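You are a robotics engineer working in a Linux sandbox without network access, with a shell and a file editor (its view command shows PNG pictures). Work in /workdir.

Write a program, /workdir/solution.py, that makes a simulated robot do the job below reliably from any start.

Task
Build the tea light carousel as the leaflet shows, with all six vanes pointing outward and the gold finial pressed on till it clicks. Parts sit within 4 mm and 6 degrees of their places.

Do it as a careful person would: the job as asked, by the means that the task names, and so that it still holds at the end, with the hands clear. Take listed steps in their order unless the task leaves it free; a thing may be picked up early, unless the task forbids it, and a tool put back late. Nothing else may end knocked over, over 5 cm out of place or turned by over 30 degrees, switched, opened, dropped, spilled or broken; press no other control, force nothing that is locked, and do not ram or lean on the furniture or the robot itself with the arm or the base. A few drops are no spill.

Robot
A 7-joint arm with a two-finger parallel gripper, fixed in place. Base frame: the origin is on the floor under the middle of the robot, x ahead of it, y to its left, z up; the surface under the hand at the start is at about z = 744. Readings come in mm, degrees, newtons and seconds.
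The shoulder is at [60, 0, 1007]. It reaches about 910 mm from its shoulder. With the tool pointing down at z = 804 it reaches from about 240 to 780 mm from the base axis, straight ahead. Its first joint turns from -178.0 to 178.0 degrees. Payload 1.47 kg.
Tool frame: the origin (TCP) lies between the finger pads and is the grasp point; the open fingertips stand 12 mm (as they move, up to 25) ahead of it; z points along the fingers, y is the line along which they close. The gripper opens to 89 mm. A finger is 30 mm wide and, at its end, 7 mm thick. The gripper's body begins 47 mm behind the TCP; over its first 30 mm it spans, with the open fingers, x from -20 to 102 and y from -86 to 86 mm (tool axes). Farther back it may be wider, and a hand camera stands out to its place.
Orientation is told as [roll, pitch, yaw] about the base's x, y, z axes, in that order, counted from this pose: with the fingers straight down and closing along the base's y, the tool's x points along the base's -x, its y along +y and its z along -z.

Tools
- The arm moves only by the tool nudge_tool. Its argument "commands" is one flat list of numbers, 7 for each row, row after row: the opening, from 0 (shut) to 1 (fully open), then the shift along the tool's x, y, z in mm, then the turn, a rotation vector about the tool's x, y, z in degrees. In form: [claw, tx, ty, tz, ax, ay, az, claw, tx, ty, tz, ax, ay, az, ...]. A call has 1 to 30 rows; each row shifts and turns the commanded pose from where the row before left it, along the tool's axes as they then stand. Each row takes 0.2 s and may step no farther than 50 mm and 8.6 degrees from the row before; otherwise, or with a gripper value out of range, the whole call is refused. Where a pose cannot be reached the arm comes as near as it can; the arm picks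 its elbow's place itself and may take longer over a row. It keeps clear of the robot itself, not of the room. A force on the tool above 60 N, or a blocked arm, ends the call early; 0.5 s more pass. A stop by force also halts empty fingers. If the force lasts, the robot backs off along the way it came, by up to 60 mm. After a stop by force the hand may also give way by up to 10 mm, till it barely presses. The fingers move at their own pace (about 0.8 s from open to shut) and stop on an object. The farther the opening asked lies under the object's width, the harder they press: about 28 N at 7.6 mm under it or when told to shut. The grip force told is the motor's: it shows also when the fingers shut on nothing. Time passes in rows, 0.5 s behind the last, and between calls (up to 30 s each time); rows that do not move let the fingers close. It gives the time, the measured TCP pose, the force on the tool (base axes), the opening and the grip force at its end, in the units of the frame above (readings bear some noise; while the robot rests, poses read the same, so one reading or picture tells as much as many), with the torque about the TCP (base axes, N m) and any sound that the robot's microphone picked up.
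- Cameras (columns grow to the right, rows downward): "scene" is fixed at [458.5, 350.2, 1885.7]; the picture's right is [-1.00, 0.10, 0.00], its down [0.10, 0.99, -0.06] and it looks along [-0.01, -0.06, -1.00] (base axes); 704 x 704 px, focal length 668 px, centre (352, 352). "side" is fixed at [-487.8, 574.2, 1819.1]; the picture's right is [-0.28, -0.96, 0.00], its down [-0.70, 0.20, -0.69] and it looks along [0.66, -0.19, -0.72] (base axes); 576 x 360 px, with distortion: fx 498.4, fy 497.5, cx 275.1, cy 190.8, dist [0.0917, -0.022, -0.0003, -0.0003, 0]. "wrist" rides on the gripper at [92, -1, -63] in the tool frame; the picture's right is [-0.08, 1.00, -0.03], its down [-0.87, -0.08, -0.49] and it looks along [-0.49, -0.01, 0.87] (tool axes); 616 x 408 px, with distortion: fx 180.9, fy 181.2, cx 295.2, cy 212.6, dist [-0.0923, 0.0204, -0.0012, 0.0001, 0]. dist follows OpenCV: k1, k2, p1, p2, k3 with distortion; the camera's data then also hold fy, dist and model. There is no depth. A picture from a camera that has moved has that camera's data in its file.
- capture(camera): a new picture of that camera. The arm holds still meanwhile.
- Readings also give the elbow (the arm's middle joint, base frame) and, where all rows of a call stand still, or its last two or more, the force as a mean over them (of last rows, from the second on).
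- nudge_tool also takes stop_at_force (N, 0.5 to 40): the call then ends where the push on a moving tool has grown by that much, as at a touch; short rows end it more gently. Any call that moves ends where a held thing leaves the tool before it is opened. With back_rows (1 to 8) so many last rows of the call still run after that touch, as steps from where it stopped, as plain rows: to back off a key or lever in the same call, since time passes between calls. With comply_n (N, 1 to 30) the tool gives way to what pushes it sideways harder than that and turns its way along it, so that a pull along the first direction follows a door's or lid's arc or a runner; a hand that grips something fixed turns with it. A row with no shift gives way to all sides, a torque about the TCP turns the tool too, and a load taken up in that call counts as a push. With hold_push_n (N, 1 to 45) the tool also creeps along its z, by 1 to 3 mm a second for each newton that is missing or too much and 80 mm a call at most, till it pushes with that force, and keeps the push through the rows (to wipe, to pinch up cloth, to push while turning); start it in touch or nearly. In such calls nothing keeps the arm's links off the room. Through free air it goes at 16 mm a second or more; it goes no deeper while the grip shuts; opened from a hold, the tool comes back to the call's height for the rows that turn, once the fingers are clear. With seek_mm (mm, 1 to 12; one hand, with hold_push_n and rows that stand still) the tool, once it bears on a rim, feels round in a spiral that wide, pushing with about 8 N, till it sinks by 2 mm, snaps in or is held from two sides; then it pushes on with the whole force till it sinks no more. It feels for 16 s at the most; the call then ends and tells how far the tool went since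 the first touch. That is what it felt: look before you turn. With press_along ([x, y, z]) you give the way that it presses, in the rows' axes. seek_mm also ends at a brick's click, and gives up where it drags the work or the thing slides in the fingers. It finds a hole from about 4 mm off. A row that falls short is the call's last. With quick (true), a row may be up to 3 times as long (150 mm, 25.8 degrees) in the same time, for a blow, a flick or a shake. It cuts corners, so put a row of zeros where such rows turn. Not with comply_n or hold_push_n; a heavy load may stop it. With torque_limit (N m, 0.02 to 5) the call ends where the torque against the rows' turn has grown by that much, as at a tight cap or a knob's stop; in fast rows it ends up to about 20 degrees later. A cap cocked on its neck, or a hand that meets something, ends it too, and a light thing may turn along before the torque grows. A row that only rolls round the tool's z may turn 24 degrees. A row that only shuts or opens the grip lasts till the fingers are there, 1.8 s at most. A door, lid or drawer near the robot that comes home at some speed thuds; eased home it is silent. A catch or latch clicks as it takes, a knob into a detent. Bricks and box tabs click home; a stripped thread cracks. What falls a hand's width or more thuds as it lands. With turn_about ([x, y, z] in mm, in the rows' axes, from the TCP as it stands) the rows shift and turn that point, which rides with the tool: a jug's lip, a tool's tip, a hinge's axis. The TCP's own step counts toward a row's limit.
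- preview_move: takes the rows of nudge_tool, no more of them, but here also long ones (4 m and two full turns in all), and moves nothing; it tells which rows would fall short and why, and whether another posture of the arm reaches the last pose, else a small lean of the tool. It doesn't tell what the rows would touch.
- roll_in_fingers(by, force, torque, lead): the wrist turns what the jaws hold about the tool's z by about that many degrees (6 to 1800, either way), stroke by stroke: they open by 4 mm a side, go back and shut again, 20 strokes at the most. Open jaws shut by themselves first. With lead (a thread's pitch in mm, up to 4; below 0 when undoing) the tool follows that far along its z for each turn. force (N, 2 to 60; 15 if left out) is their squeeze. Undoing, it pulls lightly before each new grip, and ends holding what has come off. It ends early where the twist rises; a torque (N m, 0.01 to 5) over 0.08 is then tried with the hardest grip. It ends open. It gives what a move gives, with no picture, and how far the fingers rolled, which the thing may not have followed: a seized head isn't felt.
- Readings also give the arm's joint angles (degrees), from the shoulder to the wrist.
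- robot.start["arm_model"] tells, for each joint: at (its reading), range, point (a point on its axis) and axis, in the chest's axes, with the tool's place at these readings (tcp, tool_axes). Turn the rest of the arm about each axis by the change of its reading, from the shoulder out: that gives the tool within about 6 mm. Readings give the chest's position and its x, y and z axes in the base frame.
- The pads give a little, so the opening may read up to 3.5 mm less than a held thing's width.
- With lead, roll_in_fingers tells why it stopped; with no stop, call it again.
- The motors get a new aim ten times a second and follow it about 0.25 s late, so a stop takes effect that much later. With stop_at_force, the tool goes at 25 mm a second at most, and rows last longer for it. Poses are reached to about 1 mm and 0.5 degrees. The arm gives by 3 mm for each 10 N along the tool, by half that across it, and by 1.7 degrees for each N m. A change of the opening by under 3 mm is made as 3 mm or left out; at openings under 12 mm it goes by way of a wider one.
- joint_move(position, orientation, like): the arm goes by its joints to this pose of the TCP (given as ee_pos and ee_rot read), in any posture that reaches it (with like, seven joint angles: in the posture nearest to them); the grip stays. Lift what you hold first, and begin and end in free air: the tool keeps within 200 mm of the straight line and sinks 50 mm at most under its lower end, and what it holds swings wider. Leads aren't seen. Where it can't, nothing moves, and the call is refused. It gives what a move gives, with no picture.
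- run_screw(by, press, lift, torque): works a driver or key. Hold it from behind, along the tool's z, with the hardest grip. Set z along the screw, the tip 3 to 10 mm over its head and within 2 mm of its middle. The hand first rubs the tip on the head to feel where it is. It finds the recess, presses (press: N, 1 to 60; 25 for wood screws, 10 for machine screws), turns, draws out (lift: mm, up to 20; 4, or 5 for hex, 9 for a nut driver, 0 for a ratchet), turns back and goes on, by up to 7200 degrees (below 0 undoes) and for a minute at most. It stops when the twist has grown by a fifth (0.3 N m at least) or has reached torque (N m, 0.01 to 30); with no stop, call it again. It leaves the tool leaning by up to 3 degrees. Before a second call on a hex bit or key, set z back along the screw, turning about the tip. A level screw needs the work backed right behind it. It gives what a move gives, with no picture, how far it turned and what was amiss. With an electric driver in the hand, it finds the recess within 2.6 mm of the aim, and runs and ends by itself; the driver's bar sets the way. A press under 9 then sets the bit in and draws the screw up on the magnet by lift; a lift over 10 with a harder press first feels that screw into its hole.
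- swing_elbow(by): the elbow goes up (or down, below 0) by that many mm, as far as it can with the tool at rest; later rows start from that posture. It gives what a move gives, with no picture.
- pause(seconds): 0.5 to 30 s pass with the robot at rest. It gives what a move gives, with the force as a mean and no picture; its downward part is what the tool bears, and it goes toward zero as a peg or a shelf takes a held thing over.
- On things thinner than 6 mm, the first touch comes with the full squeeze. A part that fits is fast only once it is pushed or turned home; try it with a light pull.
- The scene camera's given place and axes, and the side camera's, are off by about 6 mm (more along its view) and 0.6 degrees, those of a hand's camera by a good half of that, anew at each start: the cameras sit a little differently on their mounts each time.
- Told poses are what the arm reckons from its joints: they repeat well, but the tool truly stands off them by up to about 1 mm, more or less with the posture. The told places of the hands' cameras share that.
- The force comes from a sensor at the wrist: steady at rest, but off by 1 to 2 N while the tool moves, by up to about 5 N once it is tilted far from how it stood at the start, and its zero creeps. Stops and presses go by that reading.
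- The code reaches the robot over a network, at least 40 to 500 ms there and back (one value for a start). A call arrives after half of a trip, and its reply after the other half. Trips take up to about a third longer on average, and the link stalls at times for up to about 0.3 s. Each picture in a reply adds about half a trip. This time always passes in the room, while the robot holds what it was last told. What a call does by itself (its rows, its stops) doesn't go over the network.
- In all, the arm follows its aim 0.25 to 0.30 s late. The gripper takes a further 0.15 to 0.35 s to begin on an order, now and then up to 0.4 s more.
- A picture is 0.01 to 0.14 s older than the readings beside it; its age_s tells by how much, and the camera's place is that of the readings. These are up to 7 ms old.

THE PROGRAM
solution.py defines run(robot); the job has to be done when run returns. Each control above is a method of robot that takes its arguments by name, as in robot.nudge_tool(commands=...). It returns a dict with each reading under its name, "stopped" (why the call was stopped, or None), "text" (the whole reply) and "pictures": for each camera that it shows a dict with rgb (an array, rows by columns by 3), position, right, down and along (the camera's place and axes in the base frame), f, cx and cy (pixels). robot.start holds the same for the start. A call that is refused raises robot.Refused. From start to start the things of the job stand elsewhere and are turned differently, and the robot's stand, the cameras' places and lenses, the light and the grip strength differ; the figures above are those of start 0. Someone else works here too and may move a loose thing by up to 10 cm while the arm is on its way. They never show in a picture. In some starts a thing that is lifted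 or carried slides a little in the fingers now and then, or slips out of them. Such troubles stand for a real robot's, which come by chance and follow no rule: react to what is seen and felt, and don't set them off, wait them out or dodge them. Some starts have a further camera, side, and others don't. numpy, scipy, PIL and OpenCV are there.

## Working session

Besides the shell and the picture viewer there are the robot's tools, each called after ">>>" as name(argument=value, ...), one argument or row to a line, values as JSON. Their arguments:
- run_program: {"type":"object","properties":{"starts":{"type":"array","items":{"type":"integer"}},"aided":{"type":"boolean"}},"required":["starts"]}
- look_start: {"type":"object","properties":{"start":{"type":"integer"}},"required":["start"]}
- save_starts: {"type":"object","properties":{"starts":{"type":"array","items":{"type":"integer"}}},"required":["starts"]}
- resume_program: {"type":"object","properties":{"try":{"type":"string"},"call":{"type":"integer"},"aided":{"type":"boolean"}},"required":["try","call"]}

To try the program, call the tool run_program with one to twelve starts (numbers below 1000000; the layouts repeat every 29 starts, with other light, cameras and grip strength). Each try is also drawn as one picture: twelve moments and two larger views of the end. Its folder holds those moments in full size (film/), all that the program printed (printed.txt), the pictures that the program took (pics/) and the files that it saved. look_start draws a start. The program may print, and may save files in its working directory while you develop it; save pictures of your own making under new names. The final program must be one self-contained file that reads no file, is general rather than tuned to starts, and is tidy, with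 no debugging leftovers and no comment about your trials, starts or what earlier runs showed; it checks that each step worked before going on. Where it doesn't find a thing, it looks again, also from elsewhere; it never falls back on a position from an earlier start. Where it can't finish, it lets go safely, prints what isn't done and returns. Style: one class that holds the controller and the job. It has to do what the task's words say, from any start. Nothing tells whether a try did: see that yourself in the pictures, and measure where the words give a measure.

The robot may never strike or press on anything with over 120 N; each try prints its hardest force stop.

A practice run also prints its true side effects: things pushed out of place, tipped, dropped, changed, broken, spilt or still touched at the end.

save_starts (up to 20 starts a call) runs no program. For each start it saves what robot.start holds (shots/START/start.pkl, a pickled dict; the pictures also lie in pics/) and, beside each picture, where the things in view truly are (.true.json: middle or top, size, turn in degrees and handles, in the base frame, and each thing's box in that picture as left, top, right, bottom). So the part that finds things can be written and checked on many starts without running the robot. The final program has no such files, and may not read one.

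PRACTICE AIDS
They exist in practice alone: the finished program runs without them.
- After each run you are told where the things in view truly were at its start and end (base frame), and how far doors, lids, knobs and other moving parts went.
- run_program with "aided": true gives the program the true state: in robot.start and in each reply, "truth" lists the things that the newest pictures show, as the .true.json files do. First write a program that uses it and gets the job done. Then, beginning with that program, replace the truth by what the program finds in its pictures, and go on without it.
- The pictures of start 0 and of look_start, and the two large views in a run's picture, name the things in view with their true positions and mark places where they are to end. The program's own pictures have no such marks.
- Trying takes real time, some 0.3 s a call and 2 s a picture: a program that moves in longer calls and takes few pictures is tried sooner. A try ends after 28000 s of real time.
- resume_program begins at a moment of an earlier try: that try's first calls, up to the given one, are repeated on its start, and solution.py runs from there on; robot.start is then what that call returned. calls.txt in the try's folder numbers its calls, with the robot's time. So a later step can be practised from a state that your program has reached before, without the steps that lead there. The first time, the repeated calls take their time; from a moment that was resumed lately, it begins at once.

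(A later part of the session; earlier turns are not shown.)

```bash
cd /workdir && ls dev && cat dev/job1.py
```

```text
base.py
col.py
dbg.py
dims.py
dims2.py
dims3.py
dims4.py
ed.py
ends
expl.py
fit0.py
geom.py
grips
head.py
job1.py
job2.py
job3.py
kin.py
mk.py
mont.py
p
q
rs
shapes.py
slips
t1.py
t10.py
t11.py
t12.py
t13.py
t14.py
t15.py
t16.py
t17.py
t18.py
t2.py
t3.py
t4.py
t5.py
t6.py
t7.py
t8.py
t9.py
tl.py
unused.py
view.py
view0.py
w
x
def above(pose, height):
    """A tool pose drawn back as nearly upward as its pads can slide off a thing."""
    return pose.shifted(height * unit(UP - pose.R[2, 1] * pose.R[:, 1]))


def beside(pose, ahead, across):
    """A tool pose shifted on its level, toward its camera and along the way its fingers close."""
    side = unit(pose.R[:, 1] * [1, 1, 0])
    return pose.shifted(ahead * np.cross(UP, side) + across * side)


def apart(a, b):
    """Distance and angle between two poses."""
    return np.linalg.norm(a.p - b.p), np.linalg.norm(turn_of(a.R.T @ b.R))


def between(a, b, shift, angle=8.0):
    """Poses on the straight way from a to b, at most so far apart; the last one is b."""
    distance, swing = np.linalg.norm(b.p - a.p), turn_of(a.R.T @ b.R)
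    count = int(np.ceil(max(1, distance / shift, np.linalg.norm(swing) / angle)))
    return [Pose(a.p + (b.p - a.p) * k / count, a.R @ turn(swing * k / count)) for k in range(1, count + 1)]


class Carousel:
    """The controller and the job."""

    def __init__(self, robot):
        self.robot, self.arm = robot, Arm(robot.start)
        self.note(robot.start)
        self.aim, self.opening = self.tool, FULL_OPENING
        self.camera = self.tool.inv() @ View(robot.start["pictures"]["wrist"]).pose
        self.mounts = {"wrist": Pose(), "scene": Pose()}
        self.tint = View(robot.start["pictures"]["scene"]).measure_tint()
        self.scale, self.level = 0.97, 744.0
        self.kinds = make_kinds(self.scale)
        self.things, self.table = [], None
        self.held = self.in_hand = self.grasp = self.hold = None
        self.calibrated = self.clicked = self.finished = False
        self.mirages, self.failures, self.chance = [], 0, np.random.default_rng(0)

    # ---- Moving ----

    def note(self, reply):
        R = Rotation.from_euler("xyz", reply["ee_rot"], degrees=True).as_matrix() @ FINGERS_DOWN
        self.reply, self.tool = reply, Pose(reply["ee_pos"], R)
        self.joints, self.width = np.array(reply["joint angles"], float), reply["gripper_width"]
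        if re.search(r"heard:.*(snap|click)", reply["text"]):
            self.clicked |= any(finial.bearer or finial is self.held for finial in self.all("finial"))

    def follow(self, path, **options):
        """Takes the tool through poses, a row for each. Tells whether it got to the last."""
        for first in range(0, len(path), 30):
            rows = []
            for pose in path[first:first + 30]:
                step = self.aim.inv() @ pose
                rows += [np.clip(self.opening / FULL_OPENING, 0, 1), *step.p, *turn_of(step.R)]
                self.aim = pose
            try:
                self.note(self.robot.nudge_tool(commands=[float(v) for v in rows], **options))
            except self.robot.Refused as refusal:
                self.aim = self.tool
                raise Trouble(f"a move was refused ({refusal})") from refusal
            distance, angle = apart(self.aim, self.tool)
            if self.reply["stopped"] or distance > 6 or angle > 3:
                self.aim = self.tool
                return False
        return True

    def rest(self, rows=2):
        self.follow([self.aim] * rows)

    def glide(self, *waypoints, pace=45.0, exactly=True):
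        """Moves through free air and comes to rest."""
        if all(max(apart(self.aim, waypoint)) < 0.05 for waypoint in waypoints):
            return
        path = [self.aim]
        for waypoint in waypoints:
            path += between(path[-1], waypoint, pace)
        arrived, stopped = self.follow(path[1:] + path[-1:] * 2), self.reply["stopped"]
        self.check_hold()
        if stopped or exactly and not arrived:
            raise Trouble(f"the arm did not get through ({stopped or 'out of reach'})")
        self.aim = self.aim.twisted(0.4 * np.r_[self.tool.p - self.aim.p, turn_of(self.tool.R @ self.aim.R.T)])

    def feel(self, *legs, force=4.0):
        """Moves along (pose, mm per row) legs until the tool touches. Tells whether the way was free."""
        path = [self.aim]
        for pose, pace in legs:
            path += between(path[-1], pose, pace)
        free = self.follow(path[1:], stop_at_force=force)
        self.check_hold()
        return free

    def set_fingers(self, opening):
        self.opening = opening
        self.rest(1)

    def check_hold(self):
        """Notices when the held part is gone. The grip also slackens briefly in a slide, so a doubt is read again."""
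        for _ in range(3):
            if not self.held or self.reply["grip_force"] > 0.9 and self.width > 0.4 * self.grasp.width:
                return
            self.rest(3)
        lost, self.held = self.held, None
        self.things.remove(lost)
        raise Trouble(f"the {lost.name} left the fingers")

    def route(self, goal):
        """Three clear legs to a goal: up, across as low as can be, and down. From a tight spot it steps aside first."""
        (posture,), (awkward,) = self.arm.solve(goal.p, goal.R)

        def no_worse(leg):
            gap = self.least_gap(*leg[0])
            return self.is_clear(leg, min(gap - 0.5, 0.4 * gap, 5))

        for aside in (0 * UP, *(50 * toward(np.arange(0, 360, 45)))) if np.isfinite(awkward) else ():
            step = [(self.aim, self.joints), *self.straight(self.aim, self.aim.shifted(aside))]
            for height in HEIGHTS if no_worse(step) else ():
                up, down = self.rise(*step[-1], height), self.rise(goal, posture, height)
                across = self.sweep(up[-1][1], down[-1][1])
                if self.is_clear(across, 20) and no_worse(up) and no_worse(down):
                    return up, across, down
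        raise Trouble("no clear way was found")

    def travel(self, goal):
        """Goes to a pose by a clear way. A load is carried gently, in rows."""
        up, across, down = self.route(goal)
        lead, rows = [pose for pose, _ in up], across[2::2]
        length = int(np.ceil(len(rows) / np.ceil(len(rows) / 15)))
        for first in range(0, len(rows), length):
            leg = rows[first:first + length]
            by_joints = length > 4 and not self.held
            self.glide(*lead, *[pose for pose, _ in leg if not by_joints], exactly=False)
            if not self.take_posture(*leg[-1]):
                self.glide(*[pose for pose, _ in (leg if by_joints else leg[-1:])])
            lead = []
        self.glide(*[pose for pose, _ in down[-2:0:-1]], goal)

    def straight(self, start, end):
        """Tool poses and postures on a short straight way near the tool; none if it leaves the reach."""
        way = between(start, end, 12)
        postures, awkward = self.arm.solve([pose.p for pose in way], [pose.R for pose in way], self.joints)
        return list(zip(way, postures)) if np.isfinite(awkward[len(way) // 2:]).all() else []

    def take_posture(self, pose, posture):
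        """Goes to a pose by the joints, unless the arm is there in about that posture. Tells whether it is there."""
        elbows = self.arm.forward([self.joints, posture])[0][:, 3]
        alike = np.linalg.norm(elbows[1] - elbows[0]) < 50 and np.abs(self.joints - posture)[3:].max() < 20
        if not (alike and max(apart(self.tool, pose)) < 4) and self.is_clear(self.sweep(self.joints, posture), 10):
            orientation = Rotation.from_matrix(pose.R @ FINGERS_DOWN).as_euler("xyz", degrees=True)
            with suppress(self.robot.Refused):
                self.note(self.robot.joint_move(position=pose.p.tolist(), orientation=orientation.tolist(),
                                                like=posture.tolist()))
                self.aim = pose if max(apart(self.tool, pose)) < 4 and not self.reply["stopped"] else self.tool
                self.check_hold()
                if self.reply["stopped"]:
                    raise Trouble(f"the arm did not get through ({self.reply['stopped']})")
        return max(apart(self.tool, pose)) < 6

    def sweep(self, start, end):
        """An odd number of tool poses and postures while all joints turn evenly."""
        tips = self.arm.forward(np.linspace(start, end, 9))
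        shift = np.linalg.norm(np.diff(tips[0][:, -1], axis=0), axis=1).max()
        angle = np.linalg.norm(turn_of(tips[2][1:] @ tips[2][:-1].transpose(0, 2, 1)), axis=1).max()
        postures = np.linspace(start, end, 2 * int(8 * max(shift / 42, angle / 7.5)) + 3)
        points, _, axes = self.arm.forward(postures)
        return [(Pose(p, R), q) for p, R, q in zip(points[:, -1], axes, postures)]

    def rise(self, pose, posture, height):
        """Tool poses and postures on the way up to a height over the table, drawn in where the reach ends."""
        lift = max(0, self.level + height - pose.p[2])
        tops = [pose.raised(by) for by in np.linspace(0, lift, 1 + int(np.ceil(lift / 40)))]
        postures = self.arm.solve([top.p for top in tops], [top.R for top in tops], posture)[0]
        points, _, axes = self.arm.forward(postures)
        return list(zip([pose] + [Pose(p, R) for p, R in zip(points[1:, -1], axes[1:])], postures))

    # ---- Room ----

    def all(self, name):
        return [thing for thing in self.things if thing.name == name]

    def loose(self, name):
        return [thing for thing in self.all(name) if thing.bearer is None]

    def the(self, name):
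        if not self.all(name):
            raise Trouble(f"the {name} was not found")
        return self.all(name)[0]

    @lru_cache(maxsize=None)
    def hand_points(self, opening):
        """Points on the gripper and its camera, each with a margin."""
        housing = self.camera([0, 0, -15])
        surface = skin(gripper_shape(opening).solids)
        bracket = np.linspace([30, 0, -125], housing, 9)
        margins = np.clip((tip_ahead(opening) - 20 - surface[:, 2]) / 15, 0, 2.5)
        return np.vstack([surface, bracket, housing]), np.r_[margins, np.full(9, 11), 25]

    def gaps(self, tool, posture, opening, ignore=None, laden=False):
        """How near the robot comes to the table and to each thing, up to 25 mm."""
        points, margins = self.hand_points(round(opening))
        centres, radii = self.arm.balls(posture)
        points, margins = np.vstack([tool(points), centres]), np.r_[margins, radii]
        if laden and self.held:
            load = (tool @ self.in_hand)(self.held.kind.shape.edges[::5, 0])
            points, margins = np.vstack([points, load]), np.r_[margins, np.zeros(len(load))]
        heights = points[:, 2] - margins - self.level
        points, margins = points[heights < 290], margins[heights < 290]
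        return np.array([min(heights.min(), 25)] + [thing.distance(points, margins, 25) for thing in self.things
                                                    if thing is not ignore and thing is not self.held])

    def least_gap(self, tool, posture):
        return self.gaps(tool, posture, max(self.width, self.opening), laden=True).min()

    def is_clear(self, leg, least):
        return all(self.least_gap(pose, posture) >= least for pose, posture in leg)

    def choose(self, options, ignore=None, lift=65.0, least=1.0, further=None):
        """The cost and index of the best of some (tool pose, opening, cost) options, by posture and free room.

        After failures the choice is varied."""
        count = len(options)
        poses = [pose for pose, _, _ in options]
        poses += [above(pose, lift) for pose in poses]
        postures, awkward = self.arm.solve([pose.p for pose in poses], [pose.R for pose in poses])
        bounds = np.maximum(awkward[:count], awkward[count:]) + [cost for _, _, cost in options]
        bounds += max(self.failures - 1, 0) * 2 * self.chance.random(count)
        keep, scored = 40 if further else 1, []
        for index in np.argsort(bounds):
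            if not np.isfinite(bounds[index]) or len(scored) >= keep and bounds[index] >= scored[keep - 1][0]:
                break
            gaps = self.gaps(poses[index], postures[index], options[index][1], ignore)
            if gaps.min() >= least and lift:
                gaps = np.minimum(gaps, self.gaps(poses[count + index], postures[count + index], options[index][1], ignore))
            if gaps.min() >= least:
                scored = sorted(scored + [(bounds[index] + (8 / gaps - 8 / 25).sum(), index)])
        if further:
            totals = ((cost + further(index), index) for cost, index in scored)
            scored = sorted(islice((total for total in totals if np.isfinite(total[0])), 25))
        return scored[0] if scored else (np.inf, None)
```

```bash
cd /workdir && sed -n 1,420p dev/job3.py
```

```text
    # ---- Planning ----

    @cached_property
    def grasps_of_vanes(self):
        return vane_grasps(self.kinds["vane"].shape)

    def grasps(self, name, pose):
        return self.grasps_of_vanes if name == "vane" else round_grasps(name, self.scale, pose.R[2, 2])

    def free_swings(self, vane):
        """The swinging grasps that push a vane into nothing. An upright one stands in a hole and cannot swing."""
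        grasps = swinging_grasps(vane.kind.shape, vane.pose) if vane.pose.R[2, 2] < 0.98 else ()
        return [grasp for grasp in grasps if self.intrusion(vane, vane.pose @ grasp.swing) < 1]

    def seat_pose(self, name, slot):
        seat = STEPS[name]
        turned = Pose(R=rz(360 * slot / self.kinds[name].count))
        return self.the(seat.bearer).pose @ turned @ Pose(self.scale * np.array([seat.orbit, 0, seat.height]))

    def free_slots(self, name):
        return sorted(set(range(self.kinds[name].count)) - {thing.slot for thing in self.all(name)})

    @staticmethod
    def spins(name, grasp):
        """The grasp, turned about the part's axis in all the ways that come to the same."""
        return [grasp._replace(pose=Pose(R=rz(a)) @ grasp.pose) for a in range(0, 360, 15 if name in ROUND else 360)]

    def plan_placing(self, name, grasp, least=1.0):
        """The cost, slot and tool pose of the best way to seat a part held by that grasp.

        Far slots go first, while there is room, and no peg of the turntable is left on the far side."""
        ways, options = [], []
        for slot, spun in product(self.free_slots(name), self.spins(name, grasp)):
            seat = self.seat_pose(name, slot)
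            pose, outward = seat.raised(grasp.short) @ spun.pose, unit(seat.p - self.arm.shoulder)
            cost = -(seat.p - self.the(STEPS[name].bearer).pose.p) @ (outward * [1, 1, 0]) / 10
            if name == "turntable":
                cost = (wrap(azimuth_of((pose @ grasp.pose.inv()).R[:, 0]) - azimuth_of(outward) - 45, 90) / 12) ** 2
            ways.append((slot, pose))
            options.append((pose, grasp.width + RELEASE, cost))
        cost, index = self.choose(options, lift=STEPS[name].depth * self.scale + 40, least=least)
        return (cost, *ways[index]) if index is not None else (cost, None, None)

    def plan_picking(self, thing, for_seating=True):
        """The cost and the grasp of the best way to pick a thing up, so that it can also be seated if asked."""
        grasps = [grasp for grasp in self.grasps(thing.name, thing.pose) if grasp.firm or not for_seating]
        if thing.name == "vane" and not for_seating:
            grasps += self.free_swings(thing)
        ways = [(number, spun) for number, grasp in enumerate(grasps) for spun in self.spins(thing.name, grasp)]
        poses = [thing.pose @ grasp.pose for _, grasp in ways]
        costs = [grasp.cost + apart(pose, self.tool)[1] / 300 for pose, (_, grasp) in zip(poses, ways)]

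        @lru_cache(maxsize=None)
        def placing(number):
            return self.plan_placing(thing.name, grasps[number])[0] if for_seating else 0

        cost, index = self.choose([(pose, grasp.opening, cost) for pose, (_, grasp), cost in zip(poses, ways, costs)],
                                  thing, further=lambda index: placing(ways[index][0]))
        return cost, None if index is None else ways[index][1]

    # ---- Handling ----

    def approach(self, thing, for_seating):
        """Brings the open fingers over a thing and looks at it from two places.

        Gives the grasp (None if there is none), whether it allows seating, and the pictures."""
        views = []
        while True:
            for direct in (True, False) if for_seating else (False,):
                grasp = self.plan_picking(thing, direct)[1]
                if grasp:
                    break
            if grasp:
                over, self.opening = above(thing.pose @ grasp.pose, 65), grasp.opening
                distance, angle = apart(over, self.tool)
            if views and (not grasp or distance < 20 and angle < 8):
                return grasp, direct, views
            if len(views) > 2:
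                self.travel(over)
                return grasp, direct, views
            if not grasp:
                over = self.viewpoint(thing.middle, 190, azimuth_of(thing.middle - self.arm.shoulder), -25)
                if not over:
                    raise Trouble(f"the {thing.name} cannot be reached")
            if not views:
                views.append(self.look_from_beside(over))
            self.travel(over)
            views.append(self.look())
            if not self.recognise(thing, views):
                self.miss(thing)
            self.check_neighbours(thing, views[-1])

    def grip(self, thing, grasp, views):
        """Comes down on a thing, looks once more and shuts the fingers on it."""
        self.glide(above(thing.pose @ grasp.pose, 65), above(thing.pose @ grasp.pose, 20), pace=15)
        views, tilt = views[-2:] + [self.look()], {"vane": 2.5, "spindle": 0.7}.get(thing.name, 0.1)
        result = fit(views, thing.kind.shape, thing.pose, [2, 2, 0.8, tilt, tilt, 2], self.blockers(thing))
        if result.supports[-1] < 0.2:
            self.miss(thing)
        thing.move_to(result.pose)
        pose = thing.pose @ grasp.pose
        if not self.feel((above(pose, 16), 4), (above(pose, 4), 4), (pose, 1.5)):
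            if apart(pose, self.tool)[0] > 3.5:
                raise Trouble(f"the fingers met something on their way to the {thing.name}")
        for opening in grasp.width + GENTLY if thing.name == "tea light" else [0]:
            self.set_fingers(opening)
            if opening < grasp.width and self.reply["grip_force"] > 1.2:
                break
        least = min(grasp.width / 2, 6) if thing.name == "vane" else grasp.width - 7
        if not least < self.width < grasp.width + 3.5 or self.reply["grip_force"] < 1.2:
            self.set_fingers(grasp.opening)
            raise Trouble(f"the fingers missed the {thing.name}")

    def pick(self, thing, grasp, views):
        self.grip(thing, grasp, views)
        if grasp.swing:
            thing.move_to(thing.pose @ grasp.swing)
            grasp = grasp._replace(width=self.width)
        self.held, self.grasp, self.in_hand, self.hold = thing, grasp, self.tool.inv() @ thing.pose, None
        if thing.name == "vane" and 8 < self.width < 2.1 * STEM_HALF * self.scale:
            self.in_hand = squared(self.in_hand)
        self.look_at_hold()
        if thing.name == "spindle" and thing.pose.R[2, 2] > 0.9:
            self.feel((self.aim.shifted((SPINDLE_FOOT + 3) * thing.pose.R[:, 2]), 4), force=15)
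        self.glide(*self.way_out(), pace=6)

    def way_out(self):
        """Waypoints that lift the held part. From under the turntable or the vanes it is drawn out sideways."""
        load = self.in_hand(self.held.kind.shape.edges[::3, 0])
        built = [thing for thing in self.things if thing.bearer or thing.riders]
        roofs = [thing for thing in built if thing.name in ("turntable", "vane") and thing.pose.p[2] > self.held.middle[2]]

        def is_open(pose):
            return all(roof.distance(pose(load), np.zeros(len(load)), 8) >= 8 for roof in roofs)

        def scraping(way):
            poses = [pose for a, b in zip([self.aim, *way], way) for pose in between(a, b, 4)]
            points = np.array([pose(load) for pose in poses])
            gaps = [solid.distance(thing.pose.inv()(points)).min(1) for thing in built for solid in thing.kind.shape.solids]
            gaps += [self.gaps(pose, self.joints, self.width) for pose in poses]
            return (np.minimum(np.concatenate(gaps) - 4, 0) ** 2).sum() + len(poses)

        ways = []
        for height, azimuth in () if is_open(self.aim) else product((45, 30, 20, 12, 5), range(0, 360, 20)):
            start = self.aim.raised(height)
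            ends = [pose for pose in between(start, start.shifted(200 * toward(azimuth)), 10) if is_open(pose)]
            if ends and self.straight(start, ends[0]):
                ways.append([start, ends[0], ends[0].raised(45 - height)])
        return min(ways, key=scraping, default=[self.aim.raised(45)])

    def let_go(self, opening, rise):
        self.held = None
        self.set_fingers(opening)
        self.glide(above(self.aim, 15), above(self.aim, rise), pace=12)

    def carrying(self, target, like):
        """The tool pose that brings the held part to a target; a round part stays turned as in the pose like."""
        if self.held.name in ROUND:
            R = target.R.T @ like.R @ self.in_hand.R
            target = target @ Pose(R=rz(azimuth_of([R[0, 0] + R[1, 1], R[1, 0] - R[0, 1]])))
        return target @ self.in_hand.inv()

    def bring_alongside(self, goal):
        """Carries the load close over the table to the carousel's side, turned as for a goal, if such a way is clear.

        It is lifted high only there, well away from the table's edge and from the end of the reach."""
        spots = self.the("base").pose.p + 230 * toward(np.arange(0, 360, 15))
        outward, heading = (spots - self.arm.shoulder)[:, :2], azimuth_of(goal.p - self.arm.shoulder)
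        axes = [rz(azimuth_of(way) - heading) @ goal.R for way in outward]
        costs = np.linalg.norm(spots - self.aim.p, axis=1) / 100 + (np.linalg.norm(outward, axis=1) / 100 - 5.4) ** 2
        for height in HEIGHTS[1:3]:
            start = self.rise(self.aim, self.joints, height)[-1][1]
            postures, awkward = self.arm.solve(spots + height * UP, axes)
            for index in np.argsort(costs + awkward)[:10]:
                if np.isfinite(awkward[index]) and self.is_clear(self.sweep(start, postures[index]), 20):
                    self.travel(Pose(spots[index], axes[index]).raised(height))
                    return
        self.report('NOT ALONGSIDE')  #D

    def place(self):
        """Seats the held part and checks that it sits there."""
        thing, seat = self.held, STEPS[self.held.name]
        bearer, depth = self.the(seat.bearer), seat.depth * self.scale
        held_as = self.grasp._replace(pose=self.in_hand.inv(), short=self.grasp.short + 1)
        _, slot, planned = self.plan_placing(thing.name, held_as, least=0.1)
        if planned is None:
            raise Trouble(f"there is no room to seat the {thing.name} as it is held")

        def over(height, aside=(0, 0)):
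            return beside(self.carrying(self.seat_pose(thing.name, slot) @ Pose(height * UP), planned), *aside)

        if bearer.name != "base":
            self.bring_alongside(over(depth + 40))
        self.travel(over(depth + 40))
        for asides in SEARCH:
            views = []
            for pose in list(self.lookouts(bearer, over(depth + 40))):
                self.glide(over(depth + 40), pose, pace=25)
                views.append(self.look_at_hold())
            self.measure_bearer(bearer, views)
            self.glide(over(depth + 40), pace=25)
            if not self.feel((over(depth + 7), 5), force=6):
                raise Trouble(f"the {thing.name} met something over its seat")
            self.measure_bearer(bearer, views + [self.look_at_hold()])
            if any(self.insert(partial(over, aside=aside), depth) for aside in asides):
                break
        else:
            raise Trouble(f"the {thing.name} did not go in")
        seated, left = over(0) @ self.in_hand, (self.tool.p - over(0).p)[2]
        self.let_go(self.grasp.width + RELEASE, depth + 40)
        self.check_seat(thing, seated, left)

    def insert(self, over, depth):
        """Lowers the held part by feel, slowly at the mouth and at the bottom. Tells whether it went in."""
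        def left():
            return (self.tool.p - over(0).p)[2]

        end = self.grasp.short or -2
        legs = [(over(depth + 3), 2), (over(max(depth - 5, end)), 1.2)]
        if depth > end + 15:
            legs.append((over(end + 6), 5))
        if not self.feel(*legs, (over(end), 1.5)) and end + 4.5 < left() < depth - 2:
            self.feel((over(end), 1.5), force=9)
        enough = 3 if self.held.name == "vane" else max(0.62 * depth, min(depth - 10, 25), self.grasp.short + 2)
        if left() < enough:
            return True
        self.glide(self.aim.raised(3), over(depth + 4), pace=8)
        return False

    def check_seat(self, thing, seated, left):
        """Looks whether a part that was let go so far above its seat now sits there; if not, it stays a loose one."""
        bearer = self.the(STEPS[thing.name].bearer)
        thing.move_to(seated.raised(max(left, 0)))
        views = [self.look(), self.look_from_beside(self.aim)]
        if bearer.name in ("turntable", "hub"):
            bearer.riders.append(thing)
            try:
                self.measure_bearer(bearer, views)
            finally:
                bearer.riders.remove(thing)
            seats = [self.seat_pose(thing.name, slot) for slot in self.free_slots(thing.name)]
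            seated = min(seats, key=lambda seat: apart(seat, thing.pose)[0])
        fits = [fit(views, thing.kind.shape, seated.raised(height), [1.5, 1.5, 1.5, 4, 4, 4], self.blockers(thing))
                for height in np.arange(0, max(left, 0) + 4, 3)]
        result = best((each.support - 0.01 * (each.pose.p - seated.p)[2], each) for each in fits)[1]
        thing.move_to(result.pose)
        self.report("  seat", result.support, (seated.inv() @ result.pose).p, turn_of(seated.R.T @ result.pose.R))  #D
        if result.support > 0.3:
            self.count_as_built(thing)

    def slot_under(self, thing):
        """The free slot that a part is in line with, the seat's pose and the part's height over it."""
        for slot in self.free_slots(thing.name):
            seat = self.seat_pose(thing.name, slot)
            if thing.name in ROUND:
                seat = seat @ Pose(R=rz(azimuth_of(seat.R.T @ thing.pose.R[:, 0])))
            off, tilt = seat.inv()(thing.pose.p), apart(seat, thing.pose)[1]
            if np.hypot(*off[:2]) < 4 and off[2] > -4 and tilt < 12:
                return slot, seat, off[2] + 0.3 * tilt * (thing.name == "tea light")
        return None, None, np.inf

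    def count_as_built(self, thing):
        """Counts a part as built in if it sits in a free slot. Tells whether it does."""
        slot, seat, height = self.slot_under(thing)
        if height < (0.75 * STEPS["finial"].depth if thing.name == "finial" else 3.4):
            thing.move_to(seat)
            thing.bearer, thing.slot = self.the(STEPS[thing.name].bearer), slot
            thing.bearer.riders.append(thing)
        return thing.bearer is not None

    def push_home(self, thing, grasp, views):
        """Grips a part that sticks part way in its seat and pushes it down; a pull might take its bearer along."""
        seat = self.slot_under(thing)[1]
        self.grip(thing, grasp, views)
        self.feel((self.aim.raised((seat.p - thing.pose.p)[2] - 2), 1.2), force=10)
        self.let_go(grasp.width + RELEASE, 60)
        self.check_seat(thing, seat, (thing.pose.p - seat.p)[2])

    def room_around(self, thing, points):
        """How far points are from the table's edge and from each other thing, up to 100 mm."""
        gaps = [other.distance(points, np.zeros(len(points)), 100) for other in self.things if other is not thing]
        return np.array([self.inside_table(points.mean(0)) - 20, *gaps])

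    def intrusion(self, thing, pose):
        """How much deeper than now a thing would get into the room of another if it were at a pose."""
        points = thing.kind.shape.edges[::5, 0]
        now, then = (np.minimum(self.room_around(thing, each(points)), 3) for each in (thing.pose, pose))
        return (now - then).max()

    def free_spots(self):
        """Some roomy places on the table, in easy reach."""
        scored = []
        for azimuth, distance in product(range(-110, 111, 4), range(340, 601, 30)):
            spot = (self.arm.shoulder + distance * toward(azimuth)) * [1, 1, 0] + self.level * UP
            room = self.room_around(self.held, spot[None]).min()
            if room > 40:
                scored.append((abs(distance - 480) / 6 + np.linalg.norm(spot - self.tool.p) / 25 - room, spot))
        spots = []
        for _, spot in sorted(scored, key=lambda each: each[0]):
            if all(np.linalg.norm(spot - other) > 60 for other in spots):
                spots.append(spot)
        return spots[:6]

    @staticmethod
    def ways_to_put_down(kind):
        """How a part may be let go over the table and how it then lies; those that leave it upright come first.

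        A part that the hand cannot turn far enough is let go aslant, so that it tips the rest of the way."""
        rests = [rest for rest in kind.rests if kind.grounded(rest).p[2] > rest.p[2] - 3]
        aslant = {"vane": product([0], (35, 42, 50, 58, 66, 72), [-30]), "spindle": product([0], (80, 70, 60, 50), [0]),
                  **{name: product(range(0, 71, 14), (30, 54), [0]) for name in DISCS}}
        ways = [(rest.raised(height), rest) for height in ((0, 10) if kind.name == "vane" else [0]) for rest in rests]
        for height, pitch, roll in aslant.get(kind.name, ()):
            ways.append((kind.grounded(resting(0, pitch, roll)).raised(height), rests[0]))
        return sorted(ways, key=lambda way: -round(way[1].R[2, 2]))

    def put_down(self):
        """Lays the held part on a free spot, turned so that it is easy to pick up again."""
        thing, kind, opening = self.held, self.held.kind, min(self.grasp.width + 34, FULL_OPENING)
        ways = self.ways_to_put_down(kind)
        outline = kind.centred(ways[-1][1])(kind.shape.edges[::7, 0])
        places = [Pose(spot, rz(yaw)) for spot in self.free_spots() for yaw in range(0, 360, 15)]
        places = [place for place in places if self.room_around(thing, place(outline)).min() > 15]

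        def tool_poses(rest, grasp):
            upright = min(self.spins(thing.name, grasp), key=lambda spun: (rest @ spun.pose).R[2, 2])
            return [(place @ kind.centred(rest) @ upright.pose).raised(2) for place in places]

        for offered, rest in ways if places else ():
            easiest = min(self.grasps(thing.name, rest),
                          key=lambda grasp: grasp.cost + 12 * tool_poses(rest, grasp)[0].R[2, 2])
            later, poses = tool_poses(rest, easiest), tool_poses(offered, self.grasp._replace(pose=self.in_hand.inv()))
            costs = self.arm.solve([pose.p for pose in later], [pose.R for pose in later])[1] + np.arange(len(later)) / 100
            index = self.choose([(pose, opening, cost) for pose, cost in zip(poses, costs)],
                                further=lambda index: min(self.choose([(later[index], easiest.opening, 0)])[0], 30))[1]
            if index is not None:
                break
        else:
            raise Trouble(f"there is no room to put the {thing.name} down")
        self.travel(poses[index].raised(65))
        self.feel((poses[index].raised(8), 5), (poses[index].raised(-2), 1.5), force=3)
        thing.move_to(places[index] @ kind.centred(rest))
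        self.let_go(opening, 65)

    def pushes(self, thing):
        """Pushes for which a part has room, each with the pose that it leads to; the most promising first.

        None leads out toward the end of the reach. A vane that is pushed at an end only goes along its length."""
        axis, scored = azimuth_of(thing.pose.R[:, 2 if thing.name in ROUND else 0]), []
        farthest = max(np.linalg.norm(thing.pose.p - self.arm.shoulder) - 5, EASY_REACH)
        for angle in range(0, 360, 15):
            way = drift = toward(axis + angle)
            if thing.name == "vane" and abs(wrap(angle, 180)) < 40:
                drift = toward(axis) * (toward(axis) @ way) ** 3
            for length in (54, 108, 162) if angle % 180 == 0 else [54]:
                poses = between(thing.pose, thing.pose.shifted(length * drift), 18)
                intrusion, end = max(self.intrusion(thing, pose) for pose in poses), poses[-1]
                distance = np.linalg.norm(end.p - self.arm.shoulder)
                cost = length / 10 + intrusion + (distance / 100 - 5.5) ** 2
                cost += 2 * self.failures * self.chance.random() - self.room_around(thing, end.p[None]).min() / 3
                if intrusion < 15 and distance < farthest:
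                    scored.append((cost, (length * way, end)))
        return [push for _, push in sorted(scored, key=lambda each: each[0])]

    def can_grip_at(self, thing, pose):
        was = thing.pose
        thing.move_to(pose)
        grasp = self.plan_picking(thing, False)[1]
        thing.move_to(was)
        return grasp is not None

    def plan_pushing(self, thing, shift):
        """Where the shut fingertips come down behind a part and where they end, if they have room.

        They aim at a vane's stem, which stands highest."""
        target, heading = thing.pose([5, 0, 0]) if thing.name == "vane" else thing.middle, azimuth_of(shift)
        frame, ends, options = Pose(target * [1, 1, 0], rz(heading)), [], []
        x, y, z = (frame.inv() @ thing.pose)(thing.kind.shape.edges[:, 0]).T
        for aside, turned in product((-9, 0, 9), range(0, 360, 45)):
            rear = x[np.abs(y - aside) < 15].min()
            height = max(z[(np.abs(y - aside) < 15) & (x < rear + 8)].mean() - 8, z.min() + 3, self.level + 3)
            for lean, back in product((20, 0, -15, -30, -45), (12, 25, 45)):
                tip = frame @ Pose([rear - back, aside, height + abs(lean) / 4], hand(turned, lean))
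                start = tip @ Pose(-tip_ahead(0) * UP)
                options.append((start, abs(aside) / 4 + abs(lean) / 10 + abs(wrap(turned - 90, 180)) / 20 + back / 20))
                ends.append(start.shifted(shift + (back - 7) * unit(shift)))

        def on_the_way(index):
            return max(self.choose([(pose, 0, 0)], thing)[0] for pose in between(options[index][0], ends[index], 25))

        at_end = self.arm.solve([end.p for end in ends], [end.R for end in ends])[1]
        options = [(start, 0, cost + more) for (start, cost), more in zip(options, at_end)]
        index = self.choose(options, further=on_the_way)[1]
        return None if index is None else (options[index][0], ends[index])

    def best_push(self, thing):
        """The first push that can be made and frees the part, or else the first that can be made."""
        paths = []
        for shift, pose in self.pushes(thing):
            if path := self.plan_pushing(thing, shift):
                if self.can_grip_at(thing, pose):
                    self.result = pose  #D
                    return path
                self.result = self.result if paths else pose  #D
                paths.append(path)
        if not paths:
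            raise Trouble(f"the {thing.name} cannot be reached")
        return paths[0]

    def push_clear(self, thing):
        """Pushes a part that cannot be gripped where it lies to a better place, and finds it again."""
        (start, end), self.opening = self.best_push(thing), 0
        self.travel(start.raised(65))
        if self.feel((start.raised(20), 5), (start, 2.5)):
            self.feel((end, 4), force=8)
        self.glide(self.aim.shifted(8 * unit(start.p - end.p)), self.aim.raised(65), pace=12, exactly=False)
        self.things.remove(thing)
        self.survey([thing.name])
```

```bash
cd /workdir && sed -n 420,700p dev/job3.py
```

```text
    def press_finial(self):
        """Presses the finial's ball with the shut fingertips, harder and harder, until it clicks."""
        finial = self.the("finial")
        ball = finial.pose([0, 0, (FINIAL_TOP - BALL_RADIUS) * self.scale])
        outward = azimuth_of(ball - self.arm.shoulder)
        options = []
        for turned, lean in product(range(0, 360, 15), (0, 8, -8)):
            pose = Pose(ball, hand(outward + turned, lean)) @ Pose(-(tip_ahead(0) + BALL_RADIUS * self.scale) * UP)
            options.append((pose, 0, abs(wrap(turned, 180)) / 20 + abs(lean) / 4 + apart(pose, self.tool)[1] / 200))
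        index = self.choose(options, finial)[1]
        if index is None:
            raise Trouble("the finial cannot be reached")
        pose, self.opening = options[index][0], 0
        self.travel(pose.raised(35))
        if self.feel((pose.raised(5), 5), (pose.raised(-6), 1.2), force=3):
            raise Trouble("the finial is not on the hub")
        for force in (10, 18, 26, 34, 40, 45):
            if not self.clicked:
                self.follow([self.aim] * 6, hold_push_n=force, press_along=(-UP @ self.aim.R).tolist())
        self.follow([self.aim.raised(by) for by in (10, 20, 30, 45, 45, 45)])
        self.aim = self.tool
        if not self.clicked:
            raise Trouble("the finial did not click")

    def spindle_lean(self):
        """Where the hub stands off the base's axis, by a look from two sides."""
        base, hub, views = self.the("base"), self.the("hub"), []
        outward = azimuth_of(base.pose.p - self.arm.shoulder)
        for turned in (-60, 60):
            self.travel(self.viewpoint(hub.middle, 220, outward + turned, -10) or self.aim)
            views.append(self.look())
        for bearer in (base, hub):
            self.measure_bearer(bearer, views)
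        self.report("  lean", hub.pose.p - base.pose.p)  #D
        return (hub.pose.p - base.pose.p) * [1, 1, 0]

    def straighten(self, off):
        """Closes the fingers loosely round the finial's ball, a little beyond the base's axis, to right the spindle."""
        finial, width = self.the("finial"), 2 * BALL_RADIUS * self.scale + 1
        ball = [*self.the("base").pose.p[:2], finial.pose.p[2] + (FINIAL_TOP - BALL_RADIUS) * self.scale] - 0.4 * off
        options = [(Pose(ball, hand(azimuth_of(off) + 90 + turned, lean)) @ Pose((5 - tip_ahead(width)) * UP), width + 18,
                    abs(wrap(turned, 180)) / 5 + abs(lean) / 5) for turned, lean in product(range(0, 360, 15), (0, 10, -10))]
        index = self.choose(options, finial, least=4)[1]
        if index is None:
            raise Trouble("the finial cannot be reached")
        pose, self.opening, _ = options[index]
        self.travel(pose.raised(45))
        if not self.feel((pose.raised(20), 5), (pose, 2.5), force=3):
            raise Trouble("the fingers met something on their way to the finial")
        for opening in (width + 8, width + 4, width):
            self.set_fingers(opening)
        self.let_go(width + 10, 45)

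    def finish(self):
        """Rights the spindle, which the first vanes tip in its socket, and looks whether all parts are still in place."""
        leans = [self.spindle_lean()]
        while np.linalg.norm(leans[-1]) > 1.1 + 0.4 * len(leans):
            if len(leans) > 4:
                raise Trouble("the spindle still leans")
            self.straighten(sum(leans))
            leans.append(self.spindle_lean())
        self.survey([])
        self.finished = not self.next_part()

    def turn_needed(self, name, point):
        """The least turn of a part's bearer that brings a free slot round toward a point."""
        axis = self.the(STEPS[name].bearer).pose.p
        return min((wrap(azimuth_of(point - axis) - azimuth_of(self.seat_pose(name, slot).p - axis))
                    for slot in self.free_slots(name)), key=abs)

    def turn_bearer(self, name, angle):
        """Turns the turntable by a tree or the hub by a vane, by 50 degrees at most."""
        bearer = self.the(STEPS[name].bearer)
        rider = min((thing for thing in bearer.riders if thing.name == name), key=self.reach_to)
        grasp, _, views = self.approach(rider, False)
        if not grasp:
            raise Trouble(f"the {bearer.name} cannot be turned")
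        self.grip(rider, grasp, views)
        hold, angles = bearer.pose.inv() @ self.aim, np.linspace(0, np.clip(angle, -50, 50), 20)
        self.follow([bearer.pose @ Pose(R=rz(a)) @ hold for a in angles], stop_at_force=8)
        bearer.move_to(self.aim @ hold.inv())
        self.let_go(grasp.width + RELEASE, 65)

    # ---- The job ----

    def reach_to(self, thing):
        return np.linalg.norm(thing.middle - self.arm.shoulder)

    def off_base(self, thing):
        base = self.the("base")
        return np.hypot(*(thing.middle - base.middle)[:2]) - base.kind.shape.radius

    def within_reach(self, name):
        """Whether a free slot can be reached with one of the usual grasps."""
        grasps = sorted((grasp for grasp in self.grasps(name, Pose()) if grasp.firm), key=lambda grasp: grasp.cost)
        return any(np.isfinite(self.plan_placing(name, grasp)[0]) for grasp in grasps[:20])

    def build_in(self, name):
        """Brings one part of that name nearer to its place.

        One on or next to the carousel goes first. Far vanes go before near ones, as the fan will bar the way to them."""
        if self.held:
            return self.place() if self.grasp.firm else self.put_down()
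        if len(self.all(name)) < self.kinds[name].count and self.failures < 2 or not self.loose(name):
            raise Trouble(f"a {name} was not found")
        order = -1 if name == "vane" else 1
        loose = sorted(self.loose(name), key=lambda thing: (min(self.off_base(thing), 70), order * self.reach_to(thing)))
        astray = self.off_base(loose[0]) < 0
        can_turn = name in ("tree", "vane") and len(loose) < len(self.all(name))
        if can_turn and not astray and not self.within_reach(name):
            return self.turn_bearer(name, self.turn_needed(name, self.arm.shoulder))
        thing = loose[0 if astray else max(self.failures - 1, 0) % len(loose)]
        grasp, direct, views = self.approach(thing, True)
        if self.count_as_built(thing):
            return None
        if not grasp:
            under_vanes = can_turn and name == "vane" and self.off_base(thing) < 60
            angle = self.turn_needed(name, thing.pose.p) if under_vanes else 0
            return self.turn_bearer(name, angle) if abs(angle) > 12 else self.push_clear(thing)
        if name != "tea light" and self.slot_under(thing)[2] < STEPS[name].depth * self.scale - 2:
            return self.push_home(thing, grasp, views)
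        self.pick(thing, grasp, views)
        return self.place() if direct else self.put_down()

    def next_part(self):
        return next(filter(self.free_slots, STEPS), None)

    def next_step(self):
        """The words for the first step that is not done, and its action."""
        if not self.calibrated:
            return "finding the base", self.prepare
        if not self.free_slots("finial") and not self.clicked:
            return "pressing the finial on", self.press_finial
        if name := self.next_part():
            return f"{name} ({len(self.free_slots(name))} to go)", partial(self.build_in, name)
        return None if self.finished else ("setting the spindle upright", self.finish)

    def prepare(self):
        self.things = []
        self.survey(TALL)
        self.check_tall_things()
        self.calibrate()
        self.things = self.all("base")
        self.survey(self.kinds)
        self.check_tall_things()
        self.calibrated = True

    def check_tall_things(self):
        """The arm does not come down before it knows what stands in its way, unless that cannot be found at all."""
        for name in TALL if self.failures < 4 else ():
            self.the(name)

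    def recover(self):
        """Draws the hand back, puts down what it holds and looks at the table afresh."""
        with suppress(*TROUBLES):
            self.feel((above(self.aim, 50), 5), force=12)
        if self.held:
            with suppress(*TROUBLES):
                self.put_down()
        if self.calibrated and not self.held:
            with suppress(*TROUBLES):
                self.survey([self.next_part() or "base"])

    def withdraw(self):
        """Lowers what is still held till it touches, lets go and parks the arm."""
        if self.held:
            with suppress(*TROUBLES):
                self.feel((self.aim.raised(self.level - self.aim.p[2]), 3), force=3)
                self.let_go(self.grasp.opening, 65)
        for pose in self.parking_places():
            with suppress(*TROUBLES):
                return self.travel(pose)

    def run(self):
        tries, failures = Counter(), Counter()
        while step := self.next_step():
            words, action = step
            tries[words] += 1
            self.failures = failures[words]
            if tries[words] + failures[words] > TRIES:
                print(f"Not done: {words} and the steps after it.")
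                break
            try:
                action()
            except TROUBLES as trouble:
                print(f"{words}: {trouble}.")
                self.failures = failures[words] = failures[words] + 1
                self.recover()
        self.withdraw()
```

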